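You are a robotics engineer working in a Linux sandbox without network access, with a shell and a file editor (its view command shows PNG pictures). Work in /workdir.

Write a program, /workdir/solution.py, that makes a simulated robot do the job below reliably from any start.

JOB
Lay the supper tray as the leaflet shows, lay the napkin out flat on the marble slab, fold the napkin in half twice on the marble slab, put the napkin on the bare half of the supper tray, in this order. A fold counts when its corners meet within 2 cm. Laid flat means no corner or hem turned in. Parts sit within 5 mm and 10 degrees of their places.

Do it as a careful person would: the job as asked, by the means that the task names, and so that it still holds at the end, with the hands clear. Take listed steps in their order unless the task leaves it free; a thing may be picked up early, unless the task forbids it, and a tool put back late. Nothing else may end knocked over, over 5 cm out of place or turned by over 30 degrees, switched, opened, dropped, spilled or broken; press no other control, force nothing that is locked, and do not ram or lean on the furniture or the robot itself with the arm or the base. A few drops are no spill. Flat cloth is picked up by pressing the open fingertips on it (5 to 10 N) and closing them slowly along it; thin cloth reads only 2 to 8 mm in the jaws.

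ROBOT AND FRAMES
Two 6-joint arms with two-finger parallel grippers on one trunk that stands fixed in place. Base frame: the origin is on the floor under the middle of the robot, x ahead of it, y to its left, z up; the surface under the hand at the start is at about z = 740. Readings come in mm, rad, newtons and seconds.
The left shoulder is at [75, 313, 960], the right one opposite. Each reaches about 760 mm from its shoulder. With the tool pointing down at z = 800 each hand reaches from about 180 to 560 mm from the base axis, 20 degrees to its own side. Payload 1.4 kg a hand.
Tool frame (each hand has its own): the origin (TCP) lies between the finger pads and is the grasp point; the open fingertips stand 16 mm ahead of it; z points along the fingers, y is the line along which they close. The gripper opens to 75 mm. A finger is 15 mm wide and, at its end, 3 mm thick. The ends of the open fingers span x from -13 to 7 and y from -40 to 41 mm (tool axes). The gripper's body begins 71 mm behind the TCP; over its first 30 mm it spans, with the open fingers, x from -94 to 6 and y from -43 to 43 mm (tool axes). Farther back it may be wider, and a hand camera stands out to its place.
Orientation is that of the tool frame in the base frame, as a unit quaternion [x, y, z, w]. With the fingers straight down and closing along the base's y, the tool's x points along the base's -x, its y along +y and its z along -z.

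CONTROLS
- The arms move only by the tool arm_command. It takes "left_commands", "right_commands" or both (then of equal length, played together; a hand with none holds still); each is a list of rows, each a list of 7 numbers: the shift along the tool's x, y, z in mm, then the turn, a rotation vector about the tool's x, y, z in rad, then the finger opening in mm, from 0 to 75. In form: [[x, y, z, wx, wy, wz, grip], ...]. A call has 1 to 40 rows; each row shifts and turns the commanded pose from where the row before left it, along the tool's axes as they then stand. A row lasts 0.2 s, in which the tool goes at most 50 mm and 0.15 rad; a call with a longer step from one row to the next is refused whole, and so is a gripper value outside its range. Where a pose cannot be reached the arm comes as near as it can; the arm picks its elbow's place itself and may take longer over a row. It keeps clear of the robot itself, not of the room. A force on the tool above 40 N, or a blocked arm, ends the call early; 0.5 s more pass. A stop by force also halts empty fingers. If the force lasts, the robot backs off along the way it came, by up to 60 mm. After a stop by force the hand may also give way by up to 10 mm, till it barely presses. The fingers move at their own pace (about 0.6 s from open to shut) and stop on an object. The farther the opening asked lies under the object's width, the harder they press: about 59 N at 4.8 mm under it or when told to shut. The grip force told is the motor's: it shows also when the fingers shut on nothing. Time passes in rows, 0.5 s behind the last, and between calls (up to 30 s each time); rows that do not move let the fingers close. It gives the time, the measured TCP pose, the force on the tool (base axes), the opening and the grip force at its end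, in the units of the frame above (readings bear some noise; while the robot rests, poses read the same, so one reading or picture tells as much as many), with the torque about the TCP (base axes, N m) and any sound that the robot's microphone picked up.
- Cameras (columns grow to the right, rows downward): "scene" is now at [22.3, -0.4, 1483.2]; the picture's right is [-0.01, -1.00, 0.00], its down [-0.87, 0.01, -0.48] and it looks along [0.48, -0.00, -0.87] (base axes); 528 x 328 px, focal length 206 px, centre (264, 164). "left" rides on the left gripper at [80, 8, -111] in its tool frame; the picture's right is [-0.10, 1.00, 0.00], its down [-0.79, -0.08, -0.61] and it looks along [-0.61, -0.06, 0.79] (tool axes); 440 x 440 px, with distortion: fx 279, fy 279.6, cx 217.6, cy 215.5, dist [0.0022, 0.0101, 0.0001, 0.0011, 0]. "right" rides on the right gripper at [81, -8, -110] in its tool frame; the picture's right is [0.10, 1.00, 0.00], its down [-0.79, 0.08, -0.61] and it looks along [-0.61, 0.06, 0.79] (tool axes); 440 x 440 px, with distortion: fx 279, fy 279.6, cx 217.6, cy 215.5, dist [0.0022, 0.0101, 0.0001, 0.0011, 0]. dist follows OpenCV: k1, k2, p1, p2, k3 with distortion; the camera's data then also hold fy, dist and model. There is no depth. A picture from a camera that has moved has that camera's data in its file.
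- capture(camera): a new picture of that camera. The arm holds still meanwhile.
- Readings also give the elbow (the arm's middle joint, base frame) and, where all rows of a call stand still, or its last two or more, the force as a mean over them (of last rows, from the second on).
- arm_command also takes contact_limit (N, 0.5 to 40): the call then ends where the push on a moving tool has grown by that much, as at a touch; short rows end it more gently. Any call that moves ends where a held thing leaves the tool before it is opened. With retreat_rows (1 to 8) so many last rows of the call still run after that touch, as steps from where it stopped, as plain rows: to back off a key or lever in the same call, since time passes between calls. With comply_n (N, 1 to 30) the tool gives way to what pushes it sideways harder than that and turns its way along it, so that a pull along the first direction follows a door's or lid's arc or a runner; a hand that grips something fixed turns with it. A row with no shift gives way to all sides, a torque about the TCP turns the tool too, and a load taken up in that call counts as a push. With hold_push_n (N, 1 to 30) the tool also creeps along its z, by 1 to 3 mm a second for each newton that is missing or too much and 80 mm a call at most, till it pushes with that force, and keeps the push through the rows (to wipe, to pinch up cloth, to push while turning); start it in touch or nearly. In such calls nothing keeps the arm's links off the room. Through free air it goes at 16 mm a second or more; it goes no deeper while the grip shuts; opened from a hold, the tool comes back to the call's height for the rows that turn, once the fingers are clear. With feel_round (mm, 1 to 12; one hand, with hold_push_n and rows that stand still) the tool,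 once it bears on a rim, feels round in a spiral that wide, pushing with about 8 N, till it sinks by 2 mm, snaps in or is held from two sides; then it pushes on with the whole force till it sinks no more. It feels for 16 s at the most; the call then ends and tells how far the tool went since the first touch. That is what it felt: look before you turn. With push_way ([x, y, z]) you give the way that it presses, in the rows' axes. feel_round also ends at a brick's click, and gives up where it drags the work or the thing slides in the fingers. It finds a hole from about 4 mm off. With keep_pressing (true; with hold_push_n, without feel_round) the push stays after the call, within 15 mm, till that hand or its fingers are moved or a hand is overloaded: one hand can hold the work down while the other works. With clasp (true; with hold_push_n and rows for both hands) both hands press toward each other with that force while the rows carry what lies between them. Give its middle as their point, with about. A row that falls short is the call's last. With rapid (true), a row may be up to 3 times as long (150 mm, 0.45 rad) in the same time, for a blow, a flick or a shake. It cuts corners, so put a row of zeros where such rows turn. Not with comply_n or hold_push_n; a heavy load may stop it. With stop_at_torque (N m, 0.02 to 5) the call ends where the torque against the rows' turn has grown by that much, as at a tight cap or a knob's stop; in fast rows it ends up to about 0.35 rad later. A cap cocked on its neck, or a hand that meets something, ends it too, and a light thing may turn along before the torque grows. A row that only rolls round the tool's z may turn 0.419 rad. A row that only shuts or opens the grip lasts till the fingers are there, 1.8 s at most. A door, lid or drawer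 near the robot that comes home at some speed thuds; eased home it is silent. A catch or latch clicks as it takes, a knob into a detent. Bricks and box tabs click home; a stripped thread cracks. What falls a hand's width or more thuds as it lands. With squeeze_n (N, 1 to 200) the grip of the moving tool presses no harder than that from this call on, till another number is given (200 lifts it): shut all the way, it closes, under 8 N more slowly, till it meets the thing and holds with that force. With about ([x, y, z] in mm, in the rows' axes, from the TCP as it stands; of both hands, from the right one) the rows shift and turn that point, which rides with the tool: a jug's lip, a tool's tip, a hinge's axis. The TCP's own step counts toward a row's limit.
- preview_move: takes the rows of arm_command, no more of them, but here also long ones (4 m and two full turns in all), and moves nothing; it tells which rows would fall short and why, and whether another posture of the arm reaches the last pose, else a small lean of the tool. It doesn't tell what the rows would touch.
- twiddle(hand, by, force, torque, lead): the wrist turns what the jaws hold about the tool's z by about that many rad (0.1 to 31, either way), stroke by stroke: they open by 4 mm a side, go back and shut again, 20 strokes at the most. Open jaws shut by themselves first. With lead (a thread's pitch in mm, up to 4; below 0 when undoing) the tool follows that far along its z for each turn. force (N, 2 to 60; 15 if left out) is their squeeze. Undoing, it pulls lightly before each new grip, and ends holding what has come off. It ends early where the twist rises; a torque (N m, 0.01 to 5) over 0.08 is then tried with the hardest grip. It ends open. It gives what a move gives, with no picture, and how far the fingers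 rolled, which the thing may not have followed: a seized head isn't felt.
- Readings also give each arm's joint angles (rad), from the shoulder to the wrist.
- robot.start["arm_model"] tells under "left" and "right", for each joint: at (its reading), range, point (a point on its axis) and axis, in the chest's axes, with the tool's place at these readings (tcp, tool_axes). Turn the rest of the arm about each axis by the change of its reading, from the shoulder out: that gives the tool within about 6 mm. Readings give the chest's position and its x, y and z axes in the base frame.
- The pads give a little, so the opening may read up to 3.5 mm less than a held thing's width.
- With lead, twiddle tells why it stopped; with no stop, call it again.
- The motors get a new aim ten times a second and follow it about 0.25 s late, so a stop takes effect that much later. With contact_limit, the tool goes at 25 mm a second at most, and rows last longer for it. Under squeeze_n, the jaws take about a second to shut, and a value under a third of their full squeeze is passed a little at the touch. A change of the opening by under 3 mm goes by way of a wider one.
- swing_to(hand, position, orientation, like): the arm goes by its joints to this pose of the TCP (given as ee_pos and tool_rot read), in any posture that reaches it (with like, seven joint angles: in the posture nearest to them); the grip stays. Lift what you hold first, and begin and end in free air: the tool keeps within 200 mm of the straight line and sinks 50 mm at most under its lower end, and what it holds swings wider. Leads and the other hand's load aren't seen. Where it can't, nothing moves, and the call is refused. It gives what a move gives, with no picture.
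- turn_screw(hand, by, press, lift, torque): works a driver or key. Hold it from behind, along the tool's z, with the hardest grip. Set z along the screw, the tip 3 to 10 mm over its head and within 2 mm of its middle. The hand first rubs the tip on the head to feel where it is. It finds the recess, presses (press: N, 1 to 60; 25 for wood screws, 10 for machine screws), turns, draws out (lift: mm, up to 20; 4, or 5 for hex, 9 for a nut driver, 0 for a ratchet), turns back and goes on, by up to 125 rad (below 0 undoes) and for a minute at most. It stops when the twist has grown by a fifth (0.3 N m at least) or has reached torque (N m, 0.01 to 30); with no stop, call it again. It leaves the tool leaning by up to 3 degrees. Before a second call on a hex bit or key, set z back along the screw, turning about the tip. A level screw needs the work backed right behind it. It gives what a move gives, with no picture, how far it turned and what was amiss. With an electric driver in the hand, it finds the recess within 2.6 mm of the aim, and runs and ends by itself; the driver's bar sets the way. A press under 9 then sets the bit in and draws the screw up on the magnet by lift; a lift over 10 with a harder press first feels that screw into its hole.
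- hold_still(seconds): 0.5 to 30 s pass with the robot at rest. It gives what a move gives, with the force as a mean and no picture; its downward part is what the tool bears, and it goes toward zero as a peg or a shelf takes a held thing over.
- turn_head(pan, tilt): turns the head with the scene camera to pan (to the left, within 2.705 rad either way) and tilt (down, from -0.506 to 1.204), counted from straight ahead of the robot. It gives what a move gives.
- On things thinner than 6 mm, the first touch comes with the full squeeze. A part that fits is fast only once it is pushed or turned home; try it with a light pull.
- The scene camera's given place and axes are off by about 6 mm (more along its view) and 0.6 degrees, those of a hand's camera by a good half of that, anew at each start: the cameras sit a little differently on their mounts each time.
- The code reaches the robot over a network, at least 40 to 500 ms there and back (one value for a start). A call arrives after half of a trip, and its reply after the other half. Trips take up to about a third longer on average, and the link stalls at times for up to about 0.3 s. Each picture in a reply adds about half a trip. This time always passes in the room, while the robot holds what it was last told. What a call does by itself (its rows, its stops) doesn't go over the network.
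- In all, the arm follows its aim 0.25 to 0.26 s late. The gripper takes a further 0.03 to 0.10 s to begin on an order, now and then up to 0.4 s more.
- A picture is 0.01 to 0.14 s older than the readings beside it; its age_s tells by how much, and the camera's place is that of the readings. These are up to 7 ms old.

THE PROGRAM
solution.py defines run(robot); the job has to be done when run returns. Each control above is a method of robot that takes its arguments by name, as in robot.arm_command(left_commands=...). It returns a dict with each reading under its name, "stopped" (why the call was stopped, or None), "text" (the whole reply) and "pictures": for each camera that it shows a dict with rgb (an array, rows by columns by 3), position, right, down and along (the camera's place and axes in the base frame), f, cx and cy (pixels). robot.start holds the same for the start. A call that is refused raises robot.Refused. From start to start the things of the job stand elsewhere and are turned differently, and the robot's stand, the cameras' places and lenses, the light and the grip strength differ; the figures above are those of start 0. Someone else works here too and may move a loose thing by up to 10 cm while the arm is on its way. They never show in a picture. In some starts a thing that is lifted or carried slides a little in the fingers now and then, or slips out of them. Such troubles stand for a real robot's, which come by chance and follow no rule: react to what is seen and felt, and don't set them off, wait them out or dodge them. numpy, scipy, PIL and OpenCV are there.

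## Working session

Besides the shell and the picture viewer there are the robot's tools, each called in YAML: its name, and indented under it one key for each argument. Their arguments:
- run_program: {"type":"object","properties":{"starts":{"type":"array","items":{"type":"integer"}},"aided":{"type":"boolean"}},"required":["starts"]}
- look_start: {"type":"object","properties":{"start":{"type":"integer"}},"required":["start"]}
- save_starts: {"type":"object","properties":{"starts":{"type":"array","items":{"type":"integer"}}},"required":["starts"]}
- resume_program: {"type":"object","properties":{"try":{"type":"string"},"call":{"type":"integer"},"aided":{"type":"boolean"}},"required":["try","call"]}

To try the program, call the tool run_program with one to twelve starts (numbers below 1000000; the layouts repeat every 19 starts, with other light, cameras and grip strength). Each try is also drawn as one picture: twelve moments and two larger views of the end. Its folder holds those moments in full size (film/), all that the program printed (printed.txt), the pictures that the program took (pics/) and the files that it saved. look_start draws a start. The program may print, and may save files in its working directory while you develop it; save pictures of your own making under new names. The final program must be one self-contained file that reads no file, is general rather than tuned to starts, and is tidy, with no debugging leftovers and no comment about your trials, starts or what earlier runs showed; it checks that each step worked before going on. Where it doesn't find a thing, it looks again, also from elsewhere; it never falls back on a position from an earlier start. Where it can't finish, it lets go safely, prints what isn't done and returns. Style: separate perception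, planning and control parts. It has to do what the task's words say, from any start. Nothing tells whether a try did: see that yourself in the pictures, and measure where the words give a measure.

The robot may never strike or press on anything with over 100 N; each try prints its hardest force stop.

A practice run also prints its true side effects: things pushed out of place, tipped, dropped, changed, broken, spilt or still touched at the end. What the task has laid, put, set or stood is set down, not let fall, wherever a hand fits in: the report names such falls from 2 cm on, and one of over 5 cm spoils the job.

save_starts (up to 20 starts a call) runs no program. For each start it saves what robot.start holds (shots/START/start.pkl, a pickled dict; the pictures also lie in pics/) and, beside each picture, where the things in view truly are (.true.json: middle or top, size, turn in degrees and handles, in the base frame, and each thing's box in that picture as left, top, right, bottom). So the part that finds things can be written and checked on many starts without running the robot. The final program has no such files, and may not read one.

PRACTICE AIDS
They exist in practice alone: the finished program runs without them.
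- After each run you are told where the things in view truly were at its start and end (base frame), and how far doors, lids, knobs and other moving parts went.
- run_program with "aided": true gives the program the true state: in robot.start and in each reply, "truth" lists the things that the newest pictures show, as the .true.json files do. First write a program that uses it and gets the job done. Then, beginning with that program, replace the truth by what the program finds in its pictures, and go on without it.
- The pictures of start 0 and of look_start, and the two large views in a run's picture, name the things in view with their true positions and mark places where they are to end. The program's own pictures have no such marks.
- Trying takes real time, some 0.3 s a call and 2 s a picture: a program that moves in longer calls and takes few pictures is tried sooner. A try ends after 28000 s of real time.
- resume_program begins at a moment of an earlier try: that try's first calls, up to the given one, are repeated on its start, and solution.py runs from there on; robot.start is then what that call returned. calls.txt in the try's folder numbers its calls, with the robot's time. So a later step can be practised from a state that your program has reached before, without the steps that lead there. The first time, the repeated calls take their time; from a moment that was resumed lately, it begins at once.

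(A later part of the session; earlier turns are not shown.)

```bash
cd /workdir && ls dev && wc -l dev/*.py && cat b.sh
```

```text
ba.py
devlog.py
ed.py
fake.py
fit.py
fit2.py
fl.py
kin0.py
lag.py
lays.py
lg.py
ov.py
oz.py
p0_geometry.py
p1_views.py
p3_napkin.py
p4_planning.py
p5_clothplan.py
p6_control.py
p7_hands.py
p9_cloth.py
pv.py
stiff.py
vw.py
x_base.py
x_cal.py
x_close.py
x_cloth.py
x_clothlib.py
x_lib2.py
x_pin.py
x_prev.py
    79 dev/ba.py
    29 dev/devlog.py
     4 dev/ed.py
    38 dev/fake.py
    41 dev/fit.py
    24 dev/fit2.py
    11 dev/fl.py
    52 dev/kin0.py
    36 dev/lag.py
    18 dev/lays.py
     7 dev/lg.py
    16 dev/ov.py
    19 dev/oz.py
   248 dev/p0_geometry.py
   218 dev/p1_views.py
   111 dev/p3_napkin.py
   123 dev/p4_planning.py
    91 dev/p5_clothplan.py
   151 dev/p6_control.py
   122 dev/p7_hands.py
   165 dev/p9_cloth.py
    14 dev/pv.py
    41 dev/stiff.py
    24 dev/vw.py
    62 dev/x_base.py
    45 dev/x_cal.py
    19 dev/x_close.py
    33 dev/x_cloth.py
    75 dev/x_clothlib.py
    56 dev/x_lib2.py
    40 dev/x_pin.py
     6 dev/x_prev.py
  2018 total
cd /workdir/dev; cat p[0-9]*.py x_base.py "$@" devlog.py > ../solution.py; python3 -m py_compile ../solution.py; date
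rm -rf /workdir/tmp/lock*
```

```bash
cd /workdir && cat dev/p0_geometry.py dev/p1_views.py
```

```text
"""Lays the supper tray, then flattens the napkin, folds it twice and puts it on the tray.

Parts: geometry, perception, planning, control and the job. Lengths are in mm, angles in rad."""

import cv2
import numpy as np
from scipy import ndimage
from scipy.optimize import least_squares
from scipy.sparse.csgraph import dijkstra
from scipy.spatial.transform import Rotation

# ======================================================================================
# Geometry
# ======================================================================================

TABLE_Z = 740.0
JOINTS = [0, 1, 3, 4, 5, 6]          # the third of the seven readings is no joint
UP = np.array([0.0, 0.0, 1.0])


class Trouble(Exception):
    """A step could not be done as planned."""


def norm(v):
    return np.linalg.norm(v, axis=-1)


def unit(v):
    return np.asarray(v, float) / np.maximum(norm(v), 1e-9)[..., None]


def turn(vector):
    """Rotation matrices of rotation vectors."""
    vector = np.asarray(vector, float)
    return Rotation.from_rotvec(vector.reshape(-1, 3)).as_matrix().reshape(vector.shape + (3,))


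def turn_vector(matrix):
    return Rotation.from_matrix(matrix.reshape(-1, 3, 3)).as_rotvec().reshape(matrix.shape[:-1])


def about(axis, angle):
    return turn(np.asarray(angle, float)[..., None] * axis)


def apply(matrix, vector):
    return (matrix @ np.asarray(vector, float)[..., None])[..., 0]


def wrap(angle, period=2 * np.pi):
    return (angle + period / 2) % period - period / 2


def heading(v):
    return np.arctan2(np.asarray(v)[..., 1], np.asarray(v)[..., 0])


def way(angle):
    return np.stack([np.cos(angle), np.sin(angle), np.zeros_like(angle)], -1)


def at_height(point, z):
    return np.stack(np.broadcast_arrays(np.asarray(point)[..., 0], np.asarray(point)[..., 1], z), -1).astype(float)


def combinations(*ranges):
    return [grid.ravel() for grid in np.meshgrid(*ranges, indexing="ij")]


def tool_axes(yaw, tilt=0.0):
    """Fingers down, the hand's back toward the heading yaw, the tips swung that way by tilt."""
    return about(UP, yaw) @ about([0, 1, 0], np.pi - np.asarray(tilt))


def camera_axes(picture):
    return turn(turn_vector(np.array([picture["right"], picture["down"], picture["along"]]).T))


class Kinematics:
    """One arm's joints, from the model that the robot gives. All methods take arrays of poses too."""

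    MARGIN = 0.09
    LEVEL = np.array([0, 0, np.pi / 2, 0, np.pi / 2, 0])    # the posture with the tool pointing along x

    def __init__(self, start, side):
        model = start["arm_model"][side]
        chest, origin = np.array(start["chest axes"]).T, np.array(start["chest position"])
        self.at = np.array(model["at"])[JOINTS]
        limits = np.array(model["range"])[JOINTS]
        self.low, self.high = limits[:, 0] + self.MARGIN, limits[:, 1] - self.MARGIN
        self.points = np.array(model["point"])[JOINTS] @ chest.T + origin
        self.axes = unit(np.array(model["axis"])[JOINTS] @ chest.T)
        self.tcp = chest @ model["tcp"] + origin
        self.tool = turn(turn_vector(chest @ np.array(model["tool_axes"]).T))
        self.base = self.points[0]
        self.level = self.chain(self.LEVEL)

    def chain(self, q):
        """The tool's place and axes, and each joint's point and axis."""
        steps = about(self.axes, q - self.at)
        rot, shift, points, axes = np.eye(3) + 0 * steps[..., 0, :, :], 0.0, [], []
        for joint, (point, axis) in enumerate(zip(self.points, self.axes)):
            points.append(rot @ point + shift)
            axes.append(rot @ axis)
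            rot = rot @ steps[..., joint, :, :]
            shift = points[-1] - rot @ point
        return rot @ self.tcp + shift, rot @ self.tool, np.stack(points, -2), np.stack(axes, -2)

    def pose(self, q):
        return self.chain(q)[:2]

    def bearing(self, point):
        return heading(np.asarray(point)[..., :2] - self.base[:2])

    def solve(self, place, axes):
        """Joint angles for a pose with the elbow up, whatever the joints' limits; NaN if it is too far."""
        tcp, tool, points, joint_axes = self.level
        wrist0 = at_height(points[4], points[5, 2])
        wrist = place + axes @ (tool.T @ (wrist0 - tcp))
        yaw = self.bearing(wrist) - self.bearing(wrist0)
        rest = about(UP, -yaw) @ axes @ tool.T
        pitch = np.arctan2(-rest[..., 2, 0], rest[..., 0, 0])
        swing = np.arcsin(np.clip(rest[..., 1, 0], -1, 1))
        roll = np.arctan2(-rest[..., 1, 2], rest[..., 1, 1])
        shoulder, elbow, bend, end0, end = [norm(p[..., :2] - self.base[:2]) - 1j * p[..., 2]
                                            for p in (*points[1:4], wrist0, wrist)]
        upper, fore = elbow - shoulder, bend - elbow
        span = end - (end0 - bend) * np.exp(1j * pitch) - shoulder
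        with np.errstate(invalid="ignore"):
            lift = np.arccos((abs(upper) ** 2 + abs(span) ** 2 - abs(fore) ** 2) / (2 * abs(upper * span)))
        first = np.angle(span / upper) - lift
        second = np.angle((span - upper * np.exp(1j * np.nan_to_num(first))) / fore)
        return self.LEVEL + np.stack([yaw * joint_axes[0, 2], wrap(first), wrap(second - first), wrap(pitch - second),
                                      swing * joint_axes[4, 2], roll * joint_axes[5, 0]], -1)


class ArmModel:
    """Where a hand and its camera truly are at given motor angles.

    The 15 errors are joint offsets, a shift of the base, and a shift and a turn of the camera."""

    SPREAD = np.r_[np.radians([0.6, 0.4, 0.4, 3, 3, 3]), 20, 20, 8, 3.5, 3.5, 3.5, np.radians([0.25] * 3)]
    BACKLASH = np.radians([0.2, 0.08, 0.05, 0.09, 0.14, 0.1])

    def __init__(self, start, side):
        self.side, self.kin = side, Kinematics(start, side)
        picture = start["pictures"][side]
        self.mount_place = self.kin.tool.T @ (picture["position"] - self.kin.tcp)
        self.mount_axes = self.kin.tool.T @ camera_axes(picture)
        self.errors = np.zeros(15)

    def pose(self, q):
        place, axes = self.kin.pose(q + self.errors[:6])
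        return place + self.errors[6:9], axes

    def solve(self, place, axes, spare=0.03):
        """Motor angles for true poses, and whether the arm can take them neither stretched out nor folded up."""
        q = self.kin.solve(place - self.errors[6:9], axes) - self.errors[:6]
        within = ((q > self.kin.low + spare) & (q < self.kin.high - spare)).all(-1)
        return np.nan_to_num(q), within & (np.abs(q[..., 2] - 1.55) < 1.28 - 6 * spare)

    def mount(self):
        return self.mount_place + self.errors[9:12], turn(self.errors[12:]) @ self.mount_axes

    def camera(self, q):
        (place, axes), (offset, mount) = self.pose(q), self.mount()
        return place + axes @ offset, axes @ mount

    def camera_jacobian(self, q):
        """Shift and turn of the camera for a change of each error."""
        place, axes, points, joint_axes = self.kin.chain(q + self.errors[:6])
        jac = np.zeros((6, 15))
        jac[:3, :6] = np.cross(joint_axes, place + axes @ self.mount()[0] - points).T
        jac[3:, :6], jac[:3, 6:9], jac[:3, 9:12], jac[3:, 12:] = joint_axes.T, np.eye(3), axes, axes
        return jac

    def balls(self, q, opening, true=True):
        """Middles and radii of balls that fill the fingers, the hand and the arm: truly, or as the robot reads them."""
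        place, axes, points, joint_axes = self.kin.chain(q + true * self.errors[:6])
        hand = hand_balls(opening, self.mount_place[1])
        shoulder, elbow, bend, wrist = np.moveaxis(points[..., 1:5, :], -2, 0)
        outward = joint_axes[..., 4, :] * self.kin.level[3][4, 2]
        links = [(wrist + 15 * outward, 42), (bend, 42)]
        links += [(bend + (elbow - bend) * t, 48) for t in (0.25, 0.5, 0.75, 1)]
        links += [(elbow + (shoulder - elbow) * t, 42) for t in (0.2, 0.4, 0.6, 0.8, 1)]
        links += [(points[..., 0, :], 45)]
        middles = np.concatenate([place[..., None, :] + hand[:, :3] @ np.swapaxes(axes, -1, -2),
                                  np.stack([link[0] for link in links], -2)], -2)
        return middles + true * self.errors[6:9], np.r_[hand[:, 3], [link[1] for link in links]]


FINGERTIP = np.array([6.5, 1.7, 15.5])      # the shut +y finger's end as the hand's camera sees it
TIPS = np.array([2.0, 0.0, 16.0])           # the point between the fingertips
FINGER_SECTIONS = [(16, -3, 7, 2.5), (-16, -26, 8, 6.5), (-53, -70, 8, 23), (-70, -90, 8, 25)]  # z, x from, x to, thickness
FINGER_BALLS, HAND_BALLS, UPPER_ARM_BALLS = slice(0, 30), slice(0, 45), slice(-6, None)


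def hand_balls(opening, camera_y):
    """Rows of x, y, z and radius in tool axes."""
    finger = [(4.5, 13.5, 2.5), (-1, 13.5, 2.5), (4, 4, 3), (-8, 4, 3), (4, -7, 3.5), (-15, -7, 3.5), (3, -19, 4.5),
              (-10, -19, 4.5), (-24, -19, 4.5), (0, -35, 8), (-18, -35, 8), (-37, -35, 8), (-4, -59, 14), (-40, -59, 14),
              (-78, -61, 14)]
    balls = [(x, side * (opening / 2 + r - 0.7), z, r) for x, z, r in finger for side in (-1, 1)]
    balls += [(x, y, -76, 15) for x in (-10, -44, -78) for y in (-34, 0, 34)]
    balls += [(-44, 0, -105, 34), (-44, 0, -135, 33), (-44, 0, -166, 35), (10, 0, -120, 10), (45, 0, -120, 10),
              (88, camera_y, -120, 21)]
    return np.array(balls, float)


def hand_hulls(opening):
    """Convex pieces of the gripper in tool axes: two for each finger, then the body."""
    hulls = []
    for side in (-1, 1):
        for pair in zip(FINGER_SECTIONS, FINGER_SECTIONS[1:]):
            hulls.append([[x, side * (opening / 2 + y), z] for z, x0, x1, thick in pair
                          for x in (x0, x1) for y in (0, thick)])
    hulls.append([[x, y, z] for x in (-92, -12) for y in (-48, 48) for z in (-62, -100)])
    hulls.append([[x, y + opening / 2, z] for x in (-12, 8) for y in (-37, 26) for z in (-62, -75)])
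    return [np.array(h, float) for h in hulls]


class Box:
    def __init__(self, middle, half, axes=np.eye(3)):
        self.middle, self.half, self.axes = np.asarray(middle, float), np.asarray(half, float), axes

    def distance(self, points):
        beyond = np.abs((points - self.middle) @ self.axes) - self.half
        return norm(np.maximum(beyond, 0)) + np.minimum(beyond.max(-1), 0)


class Cylinder:
    def __init__(self, foot, axis, length, radius):
        self.middle, self.axis, self.half = foot + axis * length / 2, axis, np.array([length / 2, radius])

    def distance(self, points):
        along = (points - self.middle) @ self.axis
        beyond = np.stack([np.abs(along), norm(points - self.middle - along[..., None] * self.axis)], -1) - self.half
        return norm(np.maximum(beyond, 0)) + np.minimum(beyond.max(-1), 0)


class Balls:
    def __init__(self, middles, radii):
        self.middles, self.radii = middles, radii

    def distance(self, points):
        squares = (points ** 2).sum(-1)[..., None] - 2 * points @ self.middles.T + (self.middles ** 2).sum(-1)
        return (np.sqrt(np.abs(squares)) - self.radii).min(-1)


# ======================================================================================
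# Perception: pictures and calibration
# ======================================================================================

class Grid:
    """A level raster; rows run along x, columns along y."""

    def __init__(self, low, high, step=1.0):
        self.low, self.step = np.asarray(low, float)[:2], step
        self.shape = tuple(np.ceil((np.asarray(high)[:2] - self.low) / step).astype(int))

    def points(self, z=TABLE_Z):
        x, y = np.indices(self.shape) * self.step + self.low[:, None, None]
        return np.stack([x, y, np.full(self.shape, z)], -1)

    def place(self, pixels):
        return np.asarray(pixels, float)[..., ::-1] * self.step + self.low

    def pixel(self, places):
        return ((np.asarray(places)[..., :2] - self.low) / self.step)[..., ::-1]


def sample(image, pixels, outside=0):
    """The image's values at pixels of any shape."""
    flat = np.asarray(pixels, np.float32).reshape(-1, 2)
    padded = np.resize(flat, (len(flat) // 512 + 1, 512, 2))
    values = cv2.remap(image, padded, None, cv2.INTER_LINEAR, borderValue=(outside,) * 4)
    return values.reshape(-1, *image.shape[2:])[:len(flat)].reshape(np.shape(pixels)[:-1] + image.shape[2:])


def disc(radius):
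    return cv2.getStructuringElement(cv2.MORPH_ELLIPSE, (2 * int(radius) + 1,) * 2)


def blur(image, sigma):
    return cv2.GaussianBlur(np.asarray(image, np.float32), (0, 0), sigma)


class View:
    """A hand camera's picture and where it was taken from."""

    def __init__(self, picture, model, q, opening):
        self.rgb = np.ascontiguousarray(picture["rgb"])
        self.matrix = np.array([[picture["f"], 0, picture["cx"]],
                                [0, picture.get("fy", picture["f"]), picture["cy"]], [0, 0, 1]])
        self.dist = np.array(picture.get("dist", np.zeros(5)), float)
        self.model, self.q, self.opening = model, q, opening
        self.slack = np.zeros(6)
        self.locate()
        self.logs = np.log(blur(self.rgb, 0.7) + 6)
        self.redness = self.logs @ np.float32([1, -2, 1])   # hardly changed by the light's warmth

    def locate(self):
        self.tool = self.model.pose(self.q + self.slack)
        self.place, self.axes = self.model.camera(self.q + self.slack)

    def project(self, points):
        return self.pixels((np.asarray(points) - self.place) @ self.axes)

    def pixels(self, local):
        depth = np.maximum(local[..., 2], 1.0)
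        x, y = local[..., 0] / depth, local[..., 1] / depth
        k1, k2, p1, p2 = self.dist[:4]
        r2 = x * x + y * y
        near = r2 < 4
        radial = 1 + near * (k1 * r2 + k2 * r2 * r2)
        u = x * radial + near * (2 * p1 * x * y + p2 * (r2 + 2 * x * x))
        v = y * radial + near * (p1 * (r2 + 2 * y * y) + 2 * p2 * x * y)
        return np.stack([u, v], -1) * self.matrix.diagonal()[:2] + self.matrix[:2, 2]

    def local_rays(self, pixels):
        flat = cv2.undistortPoints(np.array(pixels, float).reshape(-1, 1, 2), self.matrix, self.dist)
        return np.c_[flat.reshape(-1, 2), np.ones(len(flat))].reshape(np.shape(pixels)[:-1] + (3,))

    def on_level(self, pixels, z=TABLE_Z):
        rays = self.local_rays(pixels) @ self.axes.T
        return self.place + rays * ((z - self.place[2]) / np.minimum(rays[..., 2:], -1e-3))

    def free(self, margin=2):
        """1 where the picture shows something else than the own gripper."""
        mask = np.zeros(self.rgb.shape[:2], np.uint8)
        for hull in hand_hulls(self.opening):
            pixels = self.project(hull @ self.tool[1].T + self.tool[0])
            cv2.fillConvexPoly(mask, cv2.convexHull(np.int32(np.round(pixels))), 1)
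        return 1 - cv2.dilate(mask, disc(margin))


def mosaic(views, points, layer):
    """A layer's values at the points, each from the view that sees it best, and which points are seen at all."""
    values, best = 0.0, np.zeros(points.shape[:-1])
    for view in views:
        pixels, rays = view.project(points), view.place - points
        merit = (sample(np.float32(view.free(8)), pixels) > 0.99) * rays[..., 2] ** 2 / norm(rays) ** 3
        more = sample(layer(view), pixels)
        values = np.where((merit > best).reshape(best.shape + (1,) * (more.ndim - best.ndim)), more, values)
        best = np.maximum(best, merit)
    return values, best > 0


def find_fingertips(views):
    """Pixels of the two open fingertips: the fingers stay dark while the background changes."""
    zoom = 4
    bright = np.max([blur(v.rgb[..., 0], 0.6) for v in views], 0)
    view, tips = views[0], []
    for side in (-1, 1):
        tip = (FINGERTIP + [0, view.opening / 2, 0]) * [1, side, 1]
        left, top = np.int32(view.project(view.tool[0] + view.tool[1] @ tip)) - 30
        patch = cv2.resize(bright[top:top + 80, left:left + 60], None, fx=zoom, fy=zoom, interpolation=cv2.INTER_CUBIC)
        labels, _ = ndimage.label(patch < (np.percentile(patch, 4) + np.percentile(patch, 65)) / 2)
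        rows, columns = np.nonzero(labels == np.bincount(labels[-1], minlength=2)[1:].argmax() + 1)
        if len(rows) > 1000 and rows.min() > 0:
            pixel = np.array([columns[rows < rows.min() + 10].mean() + 0.5, rows.min()]) / zoom - 0.5
            tips.append((tip, view.local_rays(pixel + [left, top])))
    return tips


class Calibration:
    """Finds both arms' errors from the table's texture in overlapping pictures, and from the fingertips."""

    SLACK = np.radians([0.12, 0.08, 0.08, 0.15, 0.15, 0.15])

    def __init__(self, models):
        self.models, self.views, self.tips = list(models), [], {}
        self.features, self.pairs, self.rays = [], [], []
        self.sift = cv2.SIFT_create(1200, contrastThreshold=0.01)

    def add(self, view):
        middle = view.on_level([220, 130])
        grid = Grid(np.maximum(middle[:2] - 380, [150, -2000]), np.minimum(middle[:2] + 380, [800, 2000]))
        if min(grid.shape) < 100:
            return
        points = grid.points()
        pixels = view.project(points)
        smooth = blur(view.rgb, 1.5)
        red = (smooth[..., 0] > 1.9 * smooth[..., 1]) & (smooth[..., 2] > 0.55 * smooth[..., 1])
        usable = view.free(16) & (cv2.dilate(np.uint8(red | (smooth.max(2) < 50)), disc(7)) == 0)
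        mask = (sample(usable, pixels) > 0) & (np.linalg.norm(points - view.place, axis=2) < 2 * (view.place[2] - TABLE_Z))
        grey = sample(cv2.cvtColor(view.rgb, cv2.COLOR_RGB2GRAY), pixels)
        keys, codes = self.sift.detectAndCompute(grey, cv2.erode(np.uint8(mask), disc(5)))
        if len(keys) < 20:
            return
        places = grid.place([k.pt for k in keys])
        rays = view.local_rays(view.project(np.c_[places, np.full(len(places), TABLE_Z)]))
        for index, (other_places, other_rays, other_codes) in enumerate(self.features):
            found = np.array([(a.queryIdx, a.trainIdx) for a, b in cv2.BFMatcher().knnMatch(codes, other_codes, k=2)
                              if a.distance < 0.78 * b.distance
                              and np.abs(places[a.queryIdx] - other_places[a.trainIdx]).max() < 110])
            if len(found) >= 12:
                _, good = cv2.findHomography(places[found[:, 0]], other_places[found[:, 1]], cv2.RANSAC, 1.6)
                found = found[good.ravel() > 0]
            if len(found) >= 12:
                for a, b in found[::len(found) // 50 + 1]:
                    self.pairs.append((len(self.views), index))
                    self.rays.append((rays[a], other_rays[b]))
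        self.views.append(view)
        self.features.append((places, rays, codes))

    def solve(self, scales=(30, 15, 8, 4, 2, 1.2, 0.8, 0.6, 0.6, 0.6)):
        """Refines the errors; gives the median mismatch in pixels."""
        pairs, rays = np.array(self.pairs), np.array(self.rays)
        spread = np.concatenate([ArmModel.SPREAD] * 2 + [self.SLACK] * len(self.views))
        for scale in scales:
            state = np.concatenate([m.errors for m in self.models] + [v.slack for v in self.views])
            miss, jac = self._match_terms(pairs, rays)
            weight = np.repeat(1 / (1 + (miss ** 2).sum(1) / scale ** 2), 2) / 0.6
            rows, misses = [jac * weight[:, None], np.diag(1 / spread)], [miss.ravel() * weight, state / spread]
            for index, model in enumerate(self.models):
                own, own_jac = numeric_jacobian(lambda errors: self._own_terms(model, errors), model.errors,
                                                1e-3 * ArmModel.SPREAD)
                rows.append(np.pad(own_jac, ((0, 0), (15 * index, len(state) - 15 * index - 15))))
                misses.append(own)
            rows = np.vstack(rows)
            state = state - np.linalg.solve(rows.T @ rows, rows.T @ np.concatenate(misses))
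            for model, errors in zip(self.models, state[:30].reshape(2, 15)):
                model.errors = errors
            for view, slack in zip(self.views, state[30:].reshape(-1, 6)):
                view.slack = slack
                view.locate()
        return float(np.median(np.linalg.norm(miss, axis=1)))

    def _match_terms(self, pairs, rays):
        """How far apart the two rays of each match meet the table, and the derivatives of that."""
        count = len(self.views)
        chain = np.zeros((count, 6, 30 + 6 * count))
        for index, view in enumerate(self.views):
            first, camera = 15 * self.models.index(view.model), view.model.camera_jacobian(view.q)
            chain[index, :, first:first + 15] = camera
            chain[index, :, 30 + 6 * index:36 + 6 * index] = camera[:, :6]
        origins = np.array([v.place for v in self.views])[pairs]
        ways = np.einsum("nkij,nkj->nki", np.array([v.axes for v in self.views])[pairs], rays)
        reach = ways * (TABLE_Z - origins[..., 2:]) / ways[..., 2:]
        flatten = np.eye(3)[:2] - (ways[..., :2] / ways[..., 2:])[..., None] * UP
        local = np.concatenate([flatten, np.cross(reach[:, :, None], flatten)], -1)
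        pixel = ((reach ** 2).sum(2) / -reach[..., 2]).mean(1) / self.views[0].matrix[0, 0]
        jac = np.zeros((len(pairs), 2, count, 6))
        jac[np.arange(len(pairs)), :, pairs[:, 0]] = local[:, 0]
        jac[np.arange(len(pairs)), :, pairs[:, 1]] = -local[:, 1]
        hits = (origins + reach)[..., :2]
        jac = (jac / pixel[:, None, None, None]).reshape(-1, 6 * count) @ chain.reshape(6 * count, -1)
        return (hits[:, 0] - hits[:, 1]) / pixel[:, None], jac

    def _own_terms(self, model, errors):
        """The fingertips show where they should, and the hand is near its reading at the start."""
        kept, model.errors = model.errors, errors
        terms = [(model.pose(model.kin.at)[0] - model.kin.tcp) / 5.0]
        place, axes = model.mount()
        for tip, ray in self.tips.get(model.side, []):
            local = (tip - place) @ axes
            terms.append((local[:2] / local[2] - ray[:2]) / 0.002)
        model.errors = kept
        return np.concatenate(terms)


def numeric_jacobian(function, x, steps):
    value = function(x)
    return value, np.array([(function(x + d) - value) / s for d, s in zip(np.diag(steps), steps)]).T
```

```bash
cd /workdir && cat dev/p3_napkin.py dev/p4_planning.py dev/p5_clothplan.py
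```

```text
# ======================================================================================
# Perception: the napkin
# ======================================================================================

NAPKIN_SIDE = 288.0


class Napkin:
    """The napkin's outline from above, and its four outermost corners, anticlockwise from the near right one."""

    def __init__(self, views, middle, tray):
        grid = Grid(middle - 260, middle + 260)
        points = grid.points(middle[2] + 3)
        red, self.seen = mosaic(views, points, lambda view: view.redness)
        plain = np.median(red[self.seen & (np.abs(red) < 0.15)])
        checks = self.seen & (red - plain > np.where(tray.distance(points) < 14, 0.6, 0.27))
        checks = cv2.morphologyEx(np.uint8(checks), cv2.MORPH_OPEN, disc(1))
        whole = cv2.dilate(cv2.erode(checks, disc(5)), disc(9))     # a whole check has pale cloth around it
        cloth = cv2.morphologyEx(checks | whole, cv2.MORPH_CLOSE, disc(14))
        outlines = cv2.findContours(cloth, cv2.RETR_EXTERNAL, cv2.CHAIN_APPROX_NONE)[0]
        outline = max(outlines, key=cv2.contourArea, default=None)
        if outline is None or cv2.contourArea(outline) < 5000:
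            raise Trouble("the napkin is not in view")
        self.grid, self.area, self.pattern = grid, cv2.contourArea(outline), blur(dark_checks(red - plain), 1.5)
        self.outline = at_height(grid.place(outline[:, 0]), TABLE_Z)
        self.hull = at_height(grid.place(cv2.convexHull(outline)[:, 0]), TABLE_Z)
        self.corners = widest_four(self.hull)
        self.middle = self.corners.mean(0)

    def edge(self, start, end, low, high):
        """A point and the direction of the outline between low and high mm along the way from start to end."""
        ahead = unit(end - start)
        inward = np.cross(UP, ahead) * np.sign(np.cross(ahead, self.middle - start)[2])
        along, across = (self.outline - start) @ ahead, (self.outline - start) @ inward
        stops = np.linspace(low, high, 24)
        depth = np.array([across[np.abs(along - stop) < 4].min(initial=99) for stop in stops])
        slope = np.median((depth[12:] - depth[:12]) / (stops[12] - stops[0]))
        return start + np.median(depth - slope * stops) * inward, unit(ahead + slope * inward)

    def frame(self):
        """Where the corners would be if the four sides ran straight on."""
        sides = zip(self.corners, np.roll(self.corners, -1, 0))
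        lines = [self.edge(a, b, 0.08 * norm(b - a), 0.92 * norm(b - a)) for a, b in sides]
        return np.array([crossing(*lines[k - 1], *lines[k]) for k in range(4)])

    def hem_point(self, corner, toward, distance):
        """The point of the edge at that distance from a corner, and the way inward there."""
        start, end, other = self.corners[[corner, toward, (2 * corner - toward) % 4]]
        point, ahead = self.edge(start, end, max(distance - 25, 4), distance + 35)
        meeting = crossing(point, ahead, *self.edge(start, other, 4, 40))
        inward = np.cross(UP, ahead) * np.sign(np.cross(end - start, self.middle - start)[2])
        return point + (distance + np.clip((meeting - point) @ ahead, -6, 6)) * ahead, inward

    def dents(self):
        """How far the outline stays from each corner of the frame, and how far it strays from each side."""
        frame = self.frame()
        rim = np.linspace(frame, np.roll(frame, -1, 0), 25)
        gaps = norm(rim[:, :, None] - self.outline).min(-1)
        return gaps[0], gaps[3:-3].max(0)

    def sides(self):
        frame = self.frame()
        return norm(np.roll(frame, -1, 0) - frame)

    def is_flat(self):
        return self.sides().min() > NAPKIN_SIDE - 13 and np.max(self.dents()) < 12

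    def motion(self, views, behind, ahead, spin, shift):
        """Renews the turn and shift that the cloth ahead of the point behind has made, by its checks and its edge."""
        points = self.grid.points(TABLE_Z + 3)[::4, ::4].reshape(-1, 3)
        hull = np.float32(self.hull[:, :2])
        points = points[(points - behind) @ ahead > 12]
        points = points[[cv2.pointPolygonTest(hull, tuple(point[:2]), True) > -28 for point in points]]
        places, values = [], []
        for view in views:
            red, seen = mosaic([view], points, lambda view: view.redness)
            seen &= norm(points - view.place) < 1.9 * (view.place[2] - TABLE_Z)
            plain = view.redness[(view.free() > 0) & (np.abs(view.redness) < 0.15)]
            places += list(points[seen])
            values += list(dark_checks(red[seen] - np.median(plain)))
        if len(places) < 60:
            return spin, shift
        some = np.linspace(0, len(places) - 1, 700).astype(int)
        places, values = (np.array(places)[some] - shift) @ spin, np.array(values)[some]
        pivot, best = places.mean(0), np.zeros(3)
        for steps, count in (([2.5, 2.5, 0.03], 10), ([0.6, 0.6, 0.007], 4)):
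            tried = best + np.array(combinations(*[np.arange(-n, n + 1) for n in (count, count, 4)])).T * steps
            before = (places - pivot - at_height(tried, 0)[:, None]) @ about(UP, tried[:, 2]) + pivot
            misfit = np.abs(sample(self.pattern, self.grid.pixel(before)) - values).mean(1)
            best = tried[(misfit + 0.02 * ((tried / [25, 20, 0.1]) ** 2).sum(1)).argmin()]
        more = about(UP, best[2])
        return spin @ more, shift + spin @ (pivot + at_height(best, 0) - more @ pivot)


def dark_checks(redness):
    return np.clip((redness - 0.08) / 0.6, 0, 1)


def crossing(first, first_way, second, second_way):
    sine = np.cross(first_way, second_way)[2]
    return first + first_way * np.cross(second - first, second_way)[2] / (sine if abs(sine) > 0.05 else np.inf)


def widest_four(hull):
    """The four points of a convex outline that span the largest area."""
    height = np.cross((hull[None] - hull[:, None])[:, :, None], (hull[None] - hull[:, None])[:, None])[..., 2]
    a, c = np.unravel_index((height.max(2) - height.min(2)).argmax(), height.shape[:2])
    corners = hull[[a, height[a, c].argmin(), c, height[a, c].argmax()]]
    return np.roll(corners, -corners.sum(1).argmin(), 0)


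# ======================================================================================
# Planning: paths
# ======================================================================================

PLATFORM = Box([0, 0, 822], [170, 498, 52])     # the robot's own deck, with a margin
ARM_GAP = 20.0                                  # the robot keeps its links this far apart


def clearance(middles, radii, solids):
    """Least distance from each set of balls to any of the solids."""
    return np.min([(solid.distance(middles) - radii).min(-1) for solid in solids] + [np.full(middles.shape[:-2], 99.0)], 0)


def gap_between(first, first_radii, second, second_radii):
    return (norm(first[..., :, None, :] - second[..., None, :, :]) - first_radii[:, None] - second_radii).min((-1, -2))


def arm_clearance(model, q, opening, solids):
    """Room around the arm; only the fingers may come down to the table. Balls stand for the other arm."""
    rest, hand = slice(FINGER_BALLS.stop - 6, None), slice(FINGER_BALLS.stop - 6, HAND_BALLS.stop)
    middles, radii = model.balls(q, opening, true=False)
    own = gap_between(middles[..., hand, :], radii[hand], middles[..., UPPER_ARM_BALLS, :], radii[UPPER_ARM_BALLS])
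    body = clearance(middles[..., :-2, :], radii[:-2], [PLATFORM] + [s for s in solids if isinstance(s, Balls)])
    middles, radii = model.balls(q, opening)
    table = (middles[..., rest, 2] - radii[rest]).min(-1) - TABLE_Z
    around = clearance(middles[..., :-2, :], radii[:-2], [s for s in solids if not isinstance(s, Balls)])
    return np.min([own - ARM_GAP + 5, body, table, around], 0)


def arm_solid(model, q, opening):
    middles, radii = model.balls(q, opening, true=False)
    return Balls(middles, radii + ARM_GAP - 5)


def pose_line(start, end, step):
    """Poses along a straight line; the steps are measured at the fingertips."""
    tips = [place + axes @ TIPS for place, axes in (start, end)]
    spin = turn_vector(start[1].T @ end[1])
    count = int(max(norm(tips[1] - tips[0]), 150 * norm(spin)) / step) + 1
    share = np.arange(1, count + 1)[:, None] / count
    axes = start[1] @ turn(spin * share)
    return tips[0] + (tips[1] - tips[0]) * share - axes @ TIPS, axes


def straight_path(model, q, poses, step):
    path = [q]
    for pose in poses:
        more, good = model.solve(*pose_line(model.pose(path[-1]), pose, step), spare=0)
        if not good[-1] or good.mean() < 0.6:
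            raise Trouble("a straight move is out of reach")
        path += list(more[good])
    return path[1:]


def joint_path(model, stops, step):
    path = []
    for start, end in zip(stops, stops[1:]):
        places, axes = model.pose(np.linspace(start, end, 6))
        spins = turn_vector(np.swapaxes(axes[:-1], 1, 2) @ axes[1:])
        length = 5 * max(norm(np.diff(places, axis=0)).max(), 330 * norm(spins).max())
        path += list(np.linspace(start, end, int(length / step) + 2)[1:])


def free_path(model, start, end, room, step, margin=12.0):
    """A path that keeps the margin, by way of higher poses if need be. room(q) gives the clearance."""
    ends, axes = model.pose(np.array([start, end]))
    limits = room(np.array([start, end])) - 1.5

    def free(q):
        needed = (limits + 0.1 * norm(model.pose(q)[0][:, None] - ends)).min(1)
        return room(q) >= np.minimum(margin, needed)

    if limits[1] < -8:
        raise Trouble("the goal of a move is taken up")
    if free(joint_path(model, [start, end], 15)).all():
        return list(joint_path(model, [start, end], step))
    which, up, back = combinations([0, 1], [0, 40, 90, 150], [0, 50, 110])
    raised = ends[which] + np.outer(up, UP) - back[:, None] * way(model.kin.bearing(ends[which])), axes[which]
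    bearing, radius, roll = combinations(np.radians(np.arange(-100, 101, 20)), [260, 360], [-1.3, 0, 1.3])
    high = at_height(model.kin.base + radius[:, None] * way(bearing), 970), tool_axes(bearing + roll)
    q, good = model.solve(*[np.concatenate(part) for part in zip(raised, high)])
    stops = np.vstack([start, end, q[good][free(q[good])]])
    lengths = np.abs((stops[:, None] - stops) * [1.3, 1.3, 1, 1, 1, 1]).max(-1) + 0.05
    checked = set()
    for _ in range(400):
        before = dijkstra(lengths, indices=1, return_predecessors=True)[1]
        if before[0] < 0:
            break
        route = [0]
        while route[-1] != 1:
            route.append(before[route[-1]])
        for a, b in set(zip(route, route[1:])) - checked:
            if not free(joint_path(model, stops[[a, b]], 15)).all():
                lengths[a, b] = lengths[b, a] = 0
                break
            checked.add((a, b))
        else:
            return list(joint_path(model, stops[route], step))
    raise Trouble("no free path")


def plan_view(example, now, points, unseen, distance, room):
    """Motor angles, best first, from which the camera sees many of the unseen points steeply, and what each sees."""
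    model, middle = example.model, points[unseen].mean(0)
    yaw, tilt, aside, far, row = combinations(np.radians(np.arange(0, 360, 20.0)), np.radians(np.arange(-30, 46, 15.0)),
                                              [-0.4, 0, 0.4], distance * np.array([0.85, 1, 1.2]), [-0.45, -0.25])
    offset, mount = model.mount()
    axes = about(way(yaw), aside) @ tool_axes(yaw, tilt)
    rays = apply(axes @ mount, unit(np.c_[0 * row, row, 1 + 0 * row]))
    q, good = model.solve(middle - far[:, None] * rays - axes @ offset, axes)
    q, far = q[good], far[good]
    place, axes = model.camera(q)
    rays = points - place[:, None]
    steep = -rays[..., 2] / norm(rays)
    frame = np.pad(example.free(14)[14:-14, 14:-14], 14)
    sees = (sample(frame, example.pixels(rays @ axes)) > 0) & (steep > 0.55)
    merit = (sees * steep)[:, unseen].mean(1) + 0.2 * (sees * steep).mean(1)
    order = np.argsort(0.07 * np.abs(q - now).max(1) + 0.2 * np.abs(far / distance - 1) - merit)[:300]
    order = order[room(q[order]) > 14]
    return q[order], sees[order]


# ======================================================================================
# Planning: hands on the cloth
# ======================================================================================

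PINCH_OPENING = 40.0


def pinch_options(model, point, slide, later, solids, weight, dip):
    """Costs and motor angles (hovering, just above, touching, shut) of the ways to pinch at a point, best first.

    The fingers are to close along slide, by which the hand moves meanwhile; dip lowers the hind finger.
    later is a place where the hand must be able to close along another heading, and that heading."""
    pleat = heading(slide) + np.pi / 2
    yaw, tilt = combinations(pleat + np.radians(np.arange(-180, 180, 7.5)), np.radians(np.arange(-20, 50, 5.0)))
    axes = (about(way(pleat + wrap(yaw - pleat, np.pi)), -dip) @ tool_axes(yaw, tilt))[:, None]
    places = point + np.array([14 * UP, 14 * UP, 0 * UP, slide, slide + 14 * UP]) - axes @ TIPS
    places[:, 0] -= 52 * axes[:, 0, :, 2]
    q, good = model.solve(places, axes)
    cost = np.abs(tilt) + tilt ** 2 + 0.15 * q[:, 1, 5] ** 2 + weight * np.abs(wrap(yaw - pleat, np.pi))
    if later is not None:
        roll = wrap(yaw + later[1] - heading(slide) - model.kin.bearing(later[0]))
        cost = cost + 4 * np.maximum(np.abs(roll) - 1.85, 0)
    q, cost = q[good.all(1), :4], cost[good.all(1)]
    cost = cost + np.where(arm_clearance(model, q, PINCH_OPENING, solids).min(1) > 5, 0, np.inf)
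    order = np.argsort(cost)[:np.isfinite(cost).sum()]
    return cost[order], q[order]


def best_together(models, options):
    """The cheapest of each arm's options such that the arms stay well apart; None if there is none."""
    if not all(len(cost) for cost, _ in options):
        return None
    if len(models) == 1:
        return [options[0][1][0]]
    coarse = np.r_[0, 1, 28:30, 30:39:2, 39:42, 44:55]
    (first, radii), (second, _) = [model.balls(q[:150], PINCH_OPENING, False) for model, (_, q) in zip(models, options)]
    first, second, radii = first[..., coarse, :], second[..., coarse, :], radii[coarse]
    costs = options[0][0][:150, None] + options[1][0][:150]
    order, best, choice = np.argsort(costs, axis=None), np.inf, None
    for start in range(0, len(order), 300):
        a, b = np.unravel_index(order[start:start + 300], costs.shape)
        if costs[a[0], b[0]] >= best:
            break
        spare = gap_between(first[a], radii, second[b], radii).min(1) - ARM_GAP
        total = costs[a, b] + np.where(spare > 6, np.maximum(30 - spare, 0) / 60, np.inf)
        if total.min() < best:
            best, choice = total.min(), [options[0][1][a[total.argmin()]], options[1][1][b[total.argmin()]]]
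    return choice


def plan_pinches(models, wishes, solids, weight=1.0, dip=0.0):
    options = [pinch_options(model, *wish, solids, weight, dip) for model, wish in zip(models, wishes)]
    found = best_together(models, options)
    if not found:
        raise Trouble("the napkin can't be reached there")
    return found


def plan_carry(models, starts, stations, solids, step):
    """Paths that take the fingertips through stations (a point and wanted axes for each hand), leaning as needed."""
    twist, lean, aside = combinations(np.radians([-90, -60, -40, -25, -12, 0, 12, 25, 40, 60, 90]),
                                      np.radians(np.arange(-36, 79, 6)), np.radians([-30, -15, 0, 15, 30]))
    paths = [[q] for q in starts]
    for station in stations:
        options = []
        for model, path, (point, wanted) in zip(models, paths, station):
            place, before = model.pose(path[-1])
            bearing = model.kin.bearing(point)
            axes = about(way(bearing), aside) @ about(way(bearing - np.pi / 2), lean) @ about(UP, twist) @ wanted
            spin = turn_vector(before.T @ axes)
            share = np.array([[1 / 3], [2 / 3], [1.0]])
            axes = before @ turn(spin[:, None] * share)
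            tips = place + before @ TIPS
            q, good = model.solve(tips + (point - tips) * share - axes @ TIPS, axes)
            cost = 1.3 * np.abs(twist) + 0.6 * np.hypot(lean, aside) + 0.3 * norm(spin) + 2 * np.maximum(0.75 - q[:, -1, 2], 0)
            q, cost = q[good.all(1)], cost[good.all(1)]
            cost = cost + np.where(arm_clearance(model, q, PINCH_OPENING, solids).min(1) > 4, 0, np.inf)
            order = np.argsort(cost)[:np.isfinite(cost).sum()]
            options.append((cost[order], q[order]))
        found = best_together(models, options)
        if not found:
            raise Trouble(f"the napkin can't be carried to {np.round(station[0][0])}" + str([len(c) for c, _ in options]))
        ends = [q[-1] for q in found]
        lines = [np.array([path[-1], *straight_path(model, path[-1], [model.pose(end)], step)])
                 for model, path, end in zip(models, paths, ends)]
        shares = np.linspace(0, 1, max(map(len, lines)))[1:]
        for path, line in zip(paths, lines):
            path += list(np.array([np.interp(shares, np.linspace(0, 1, len(line)), joint) for joint in line.T]).T)
    return [path[1:] for path in paths]
```

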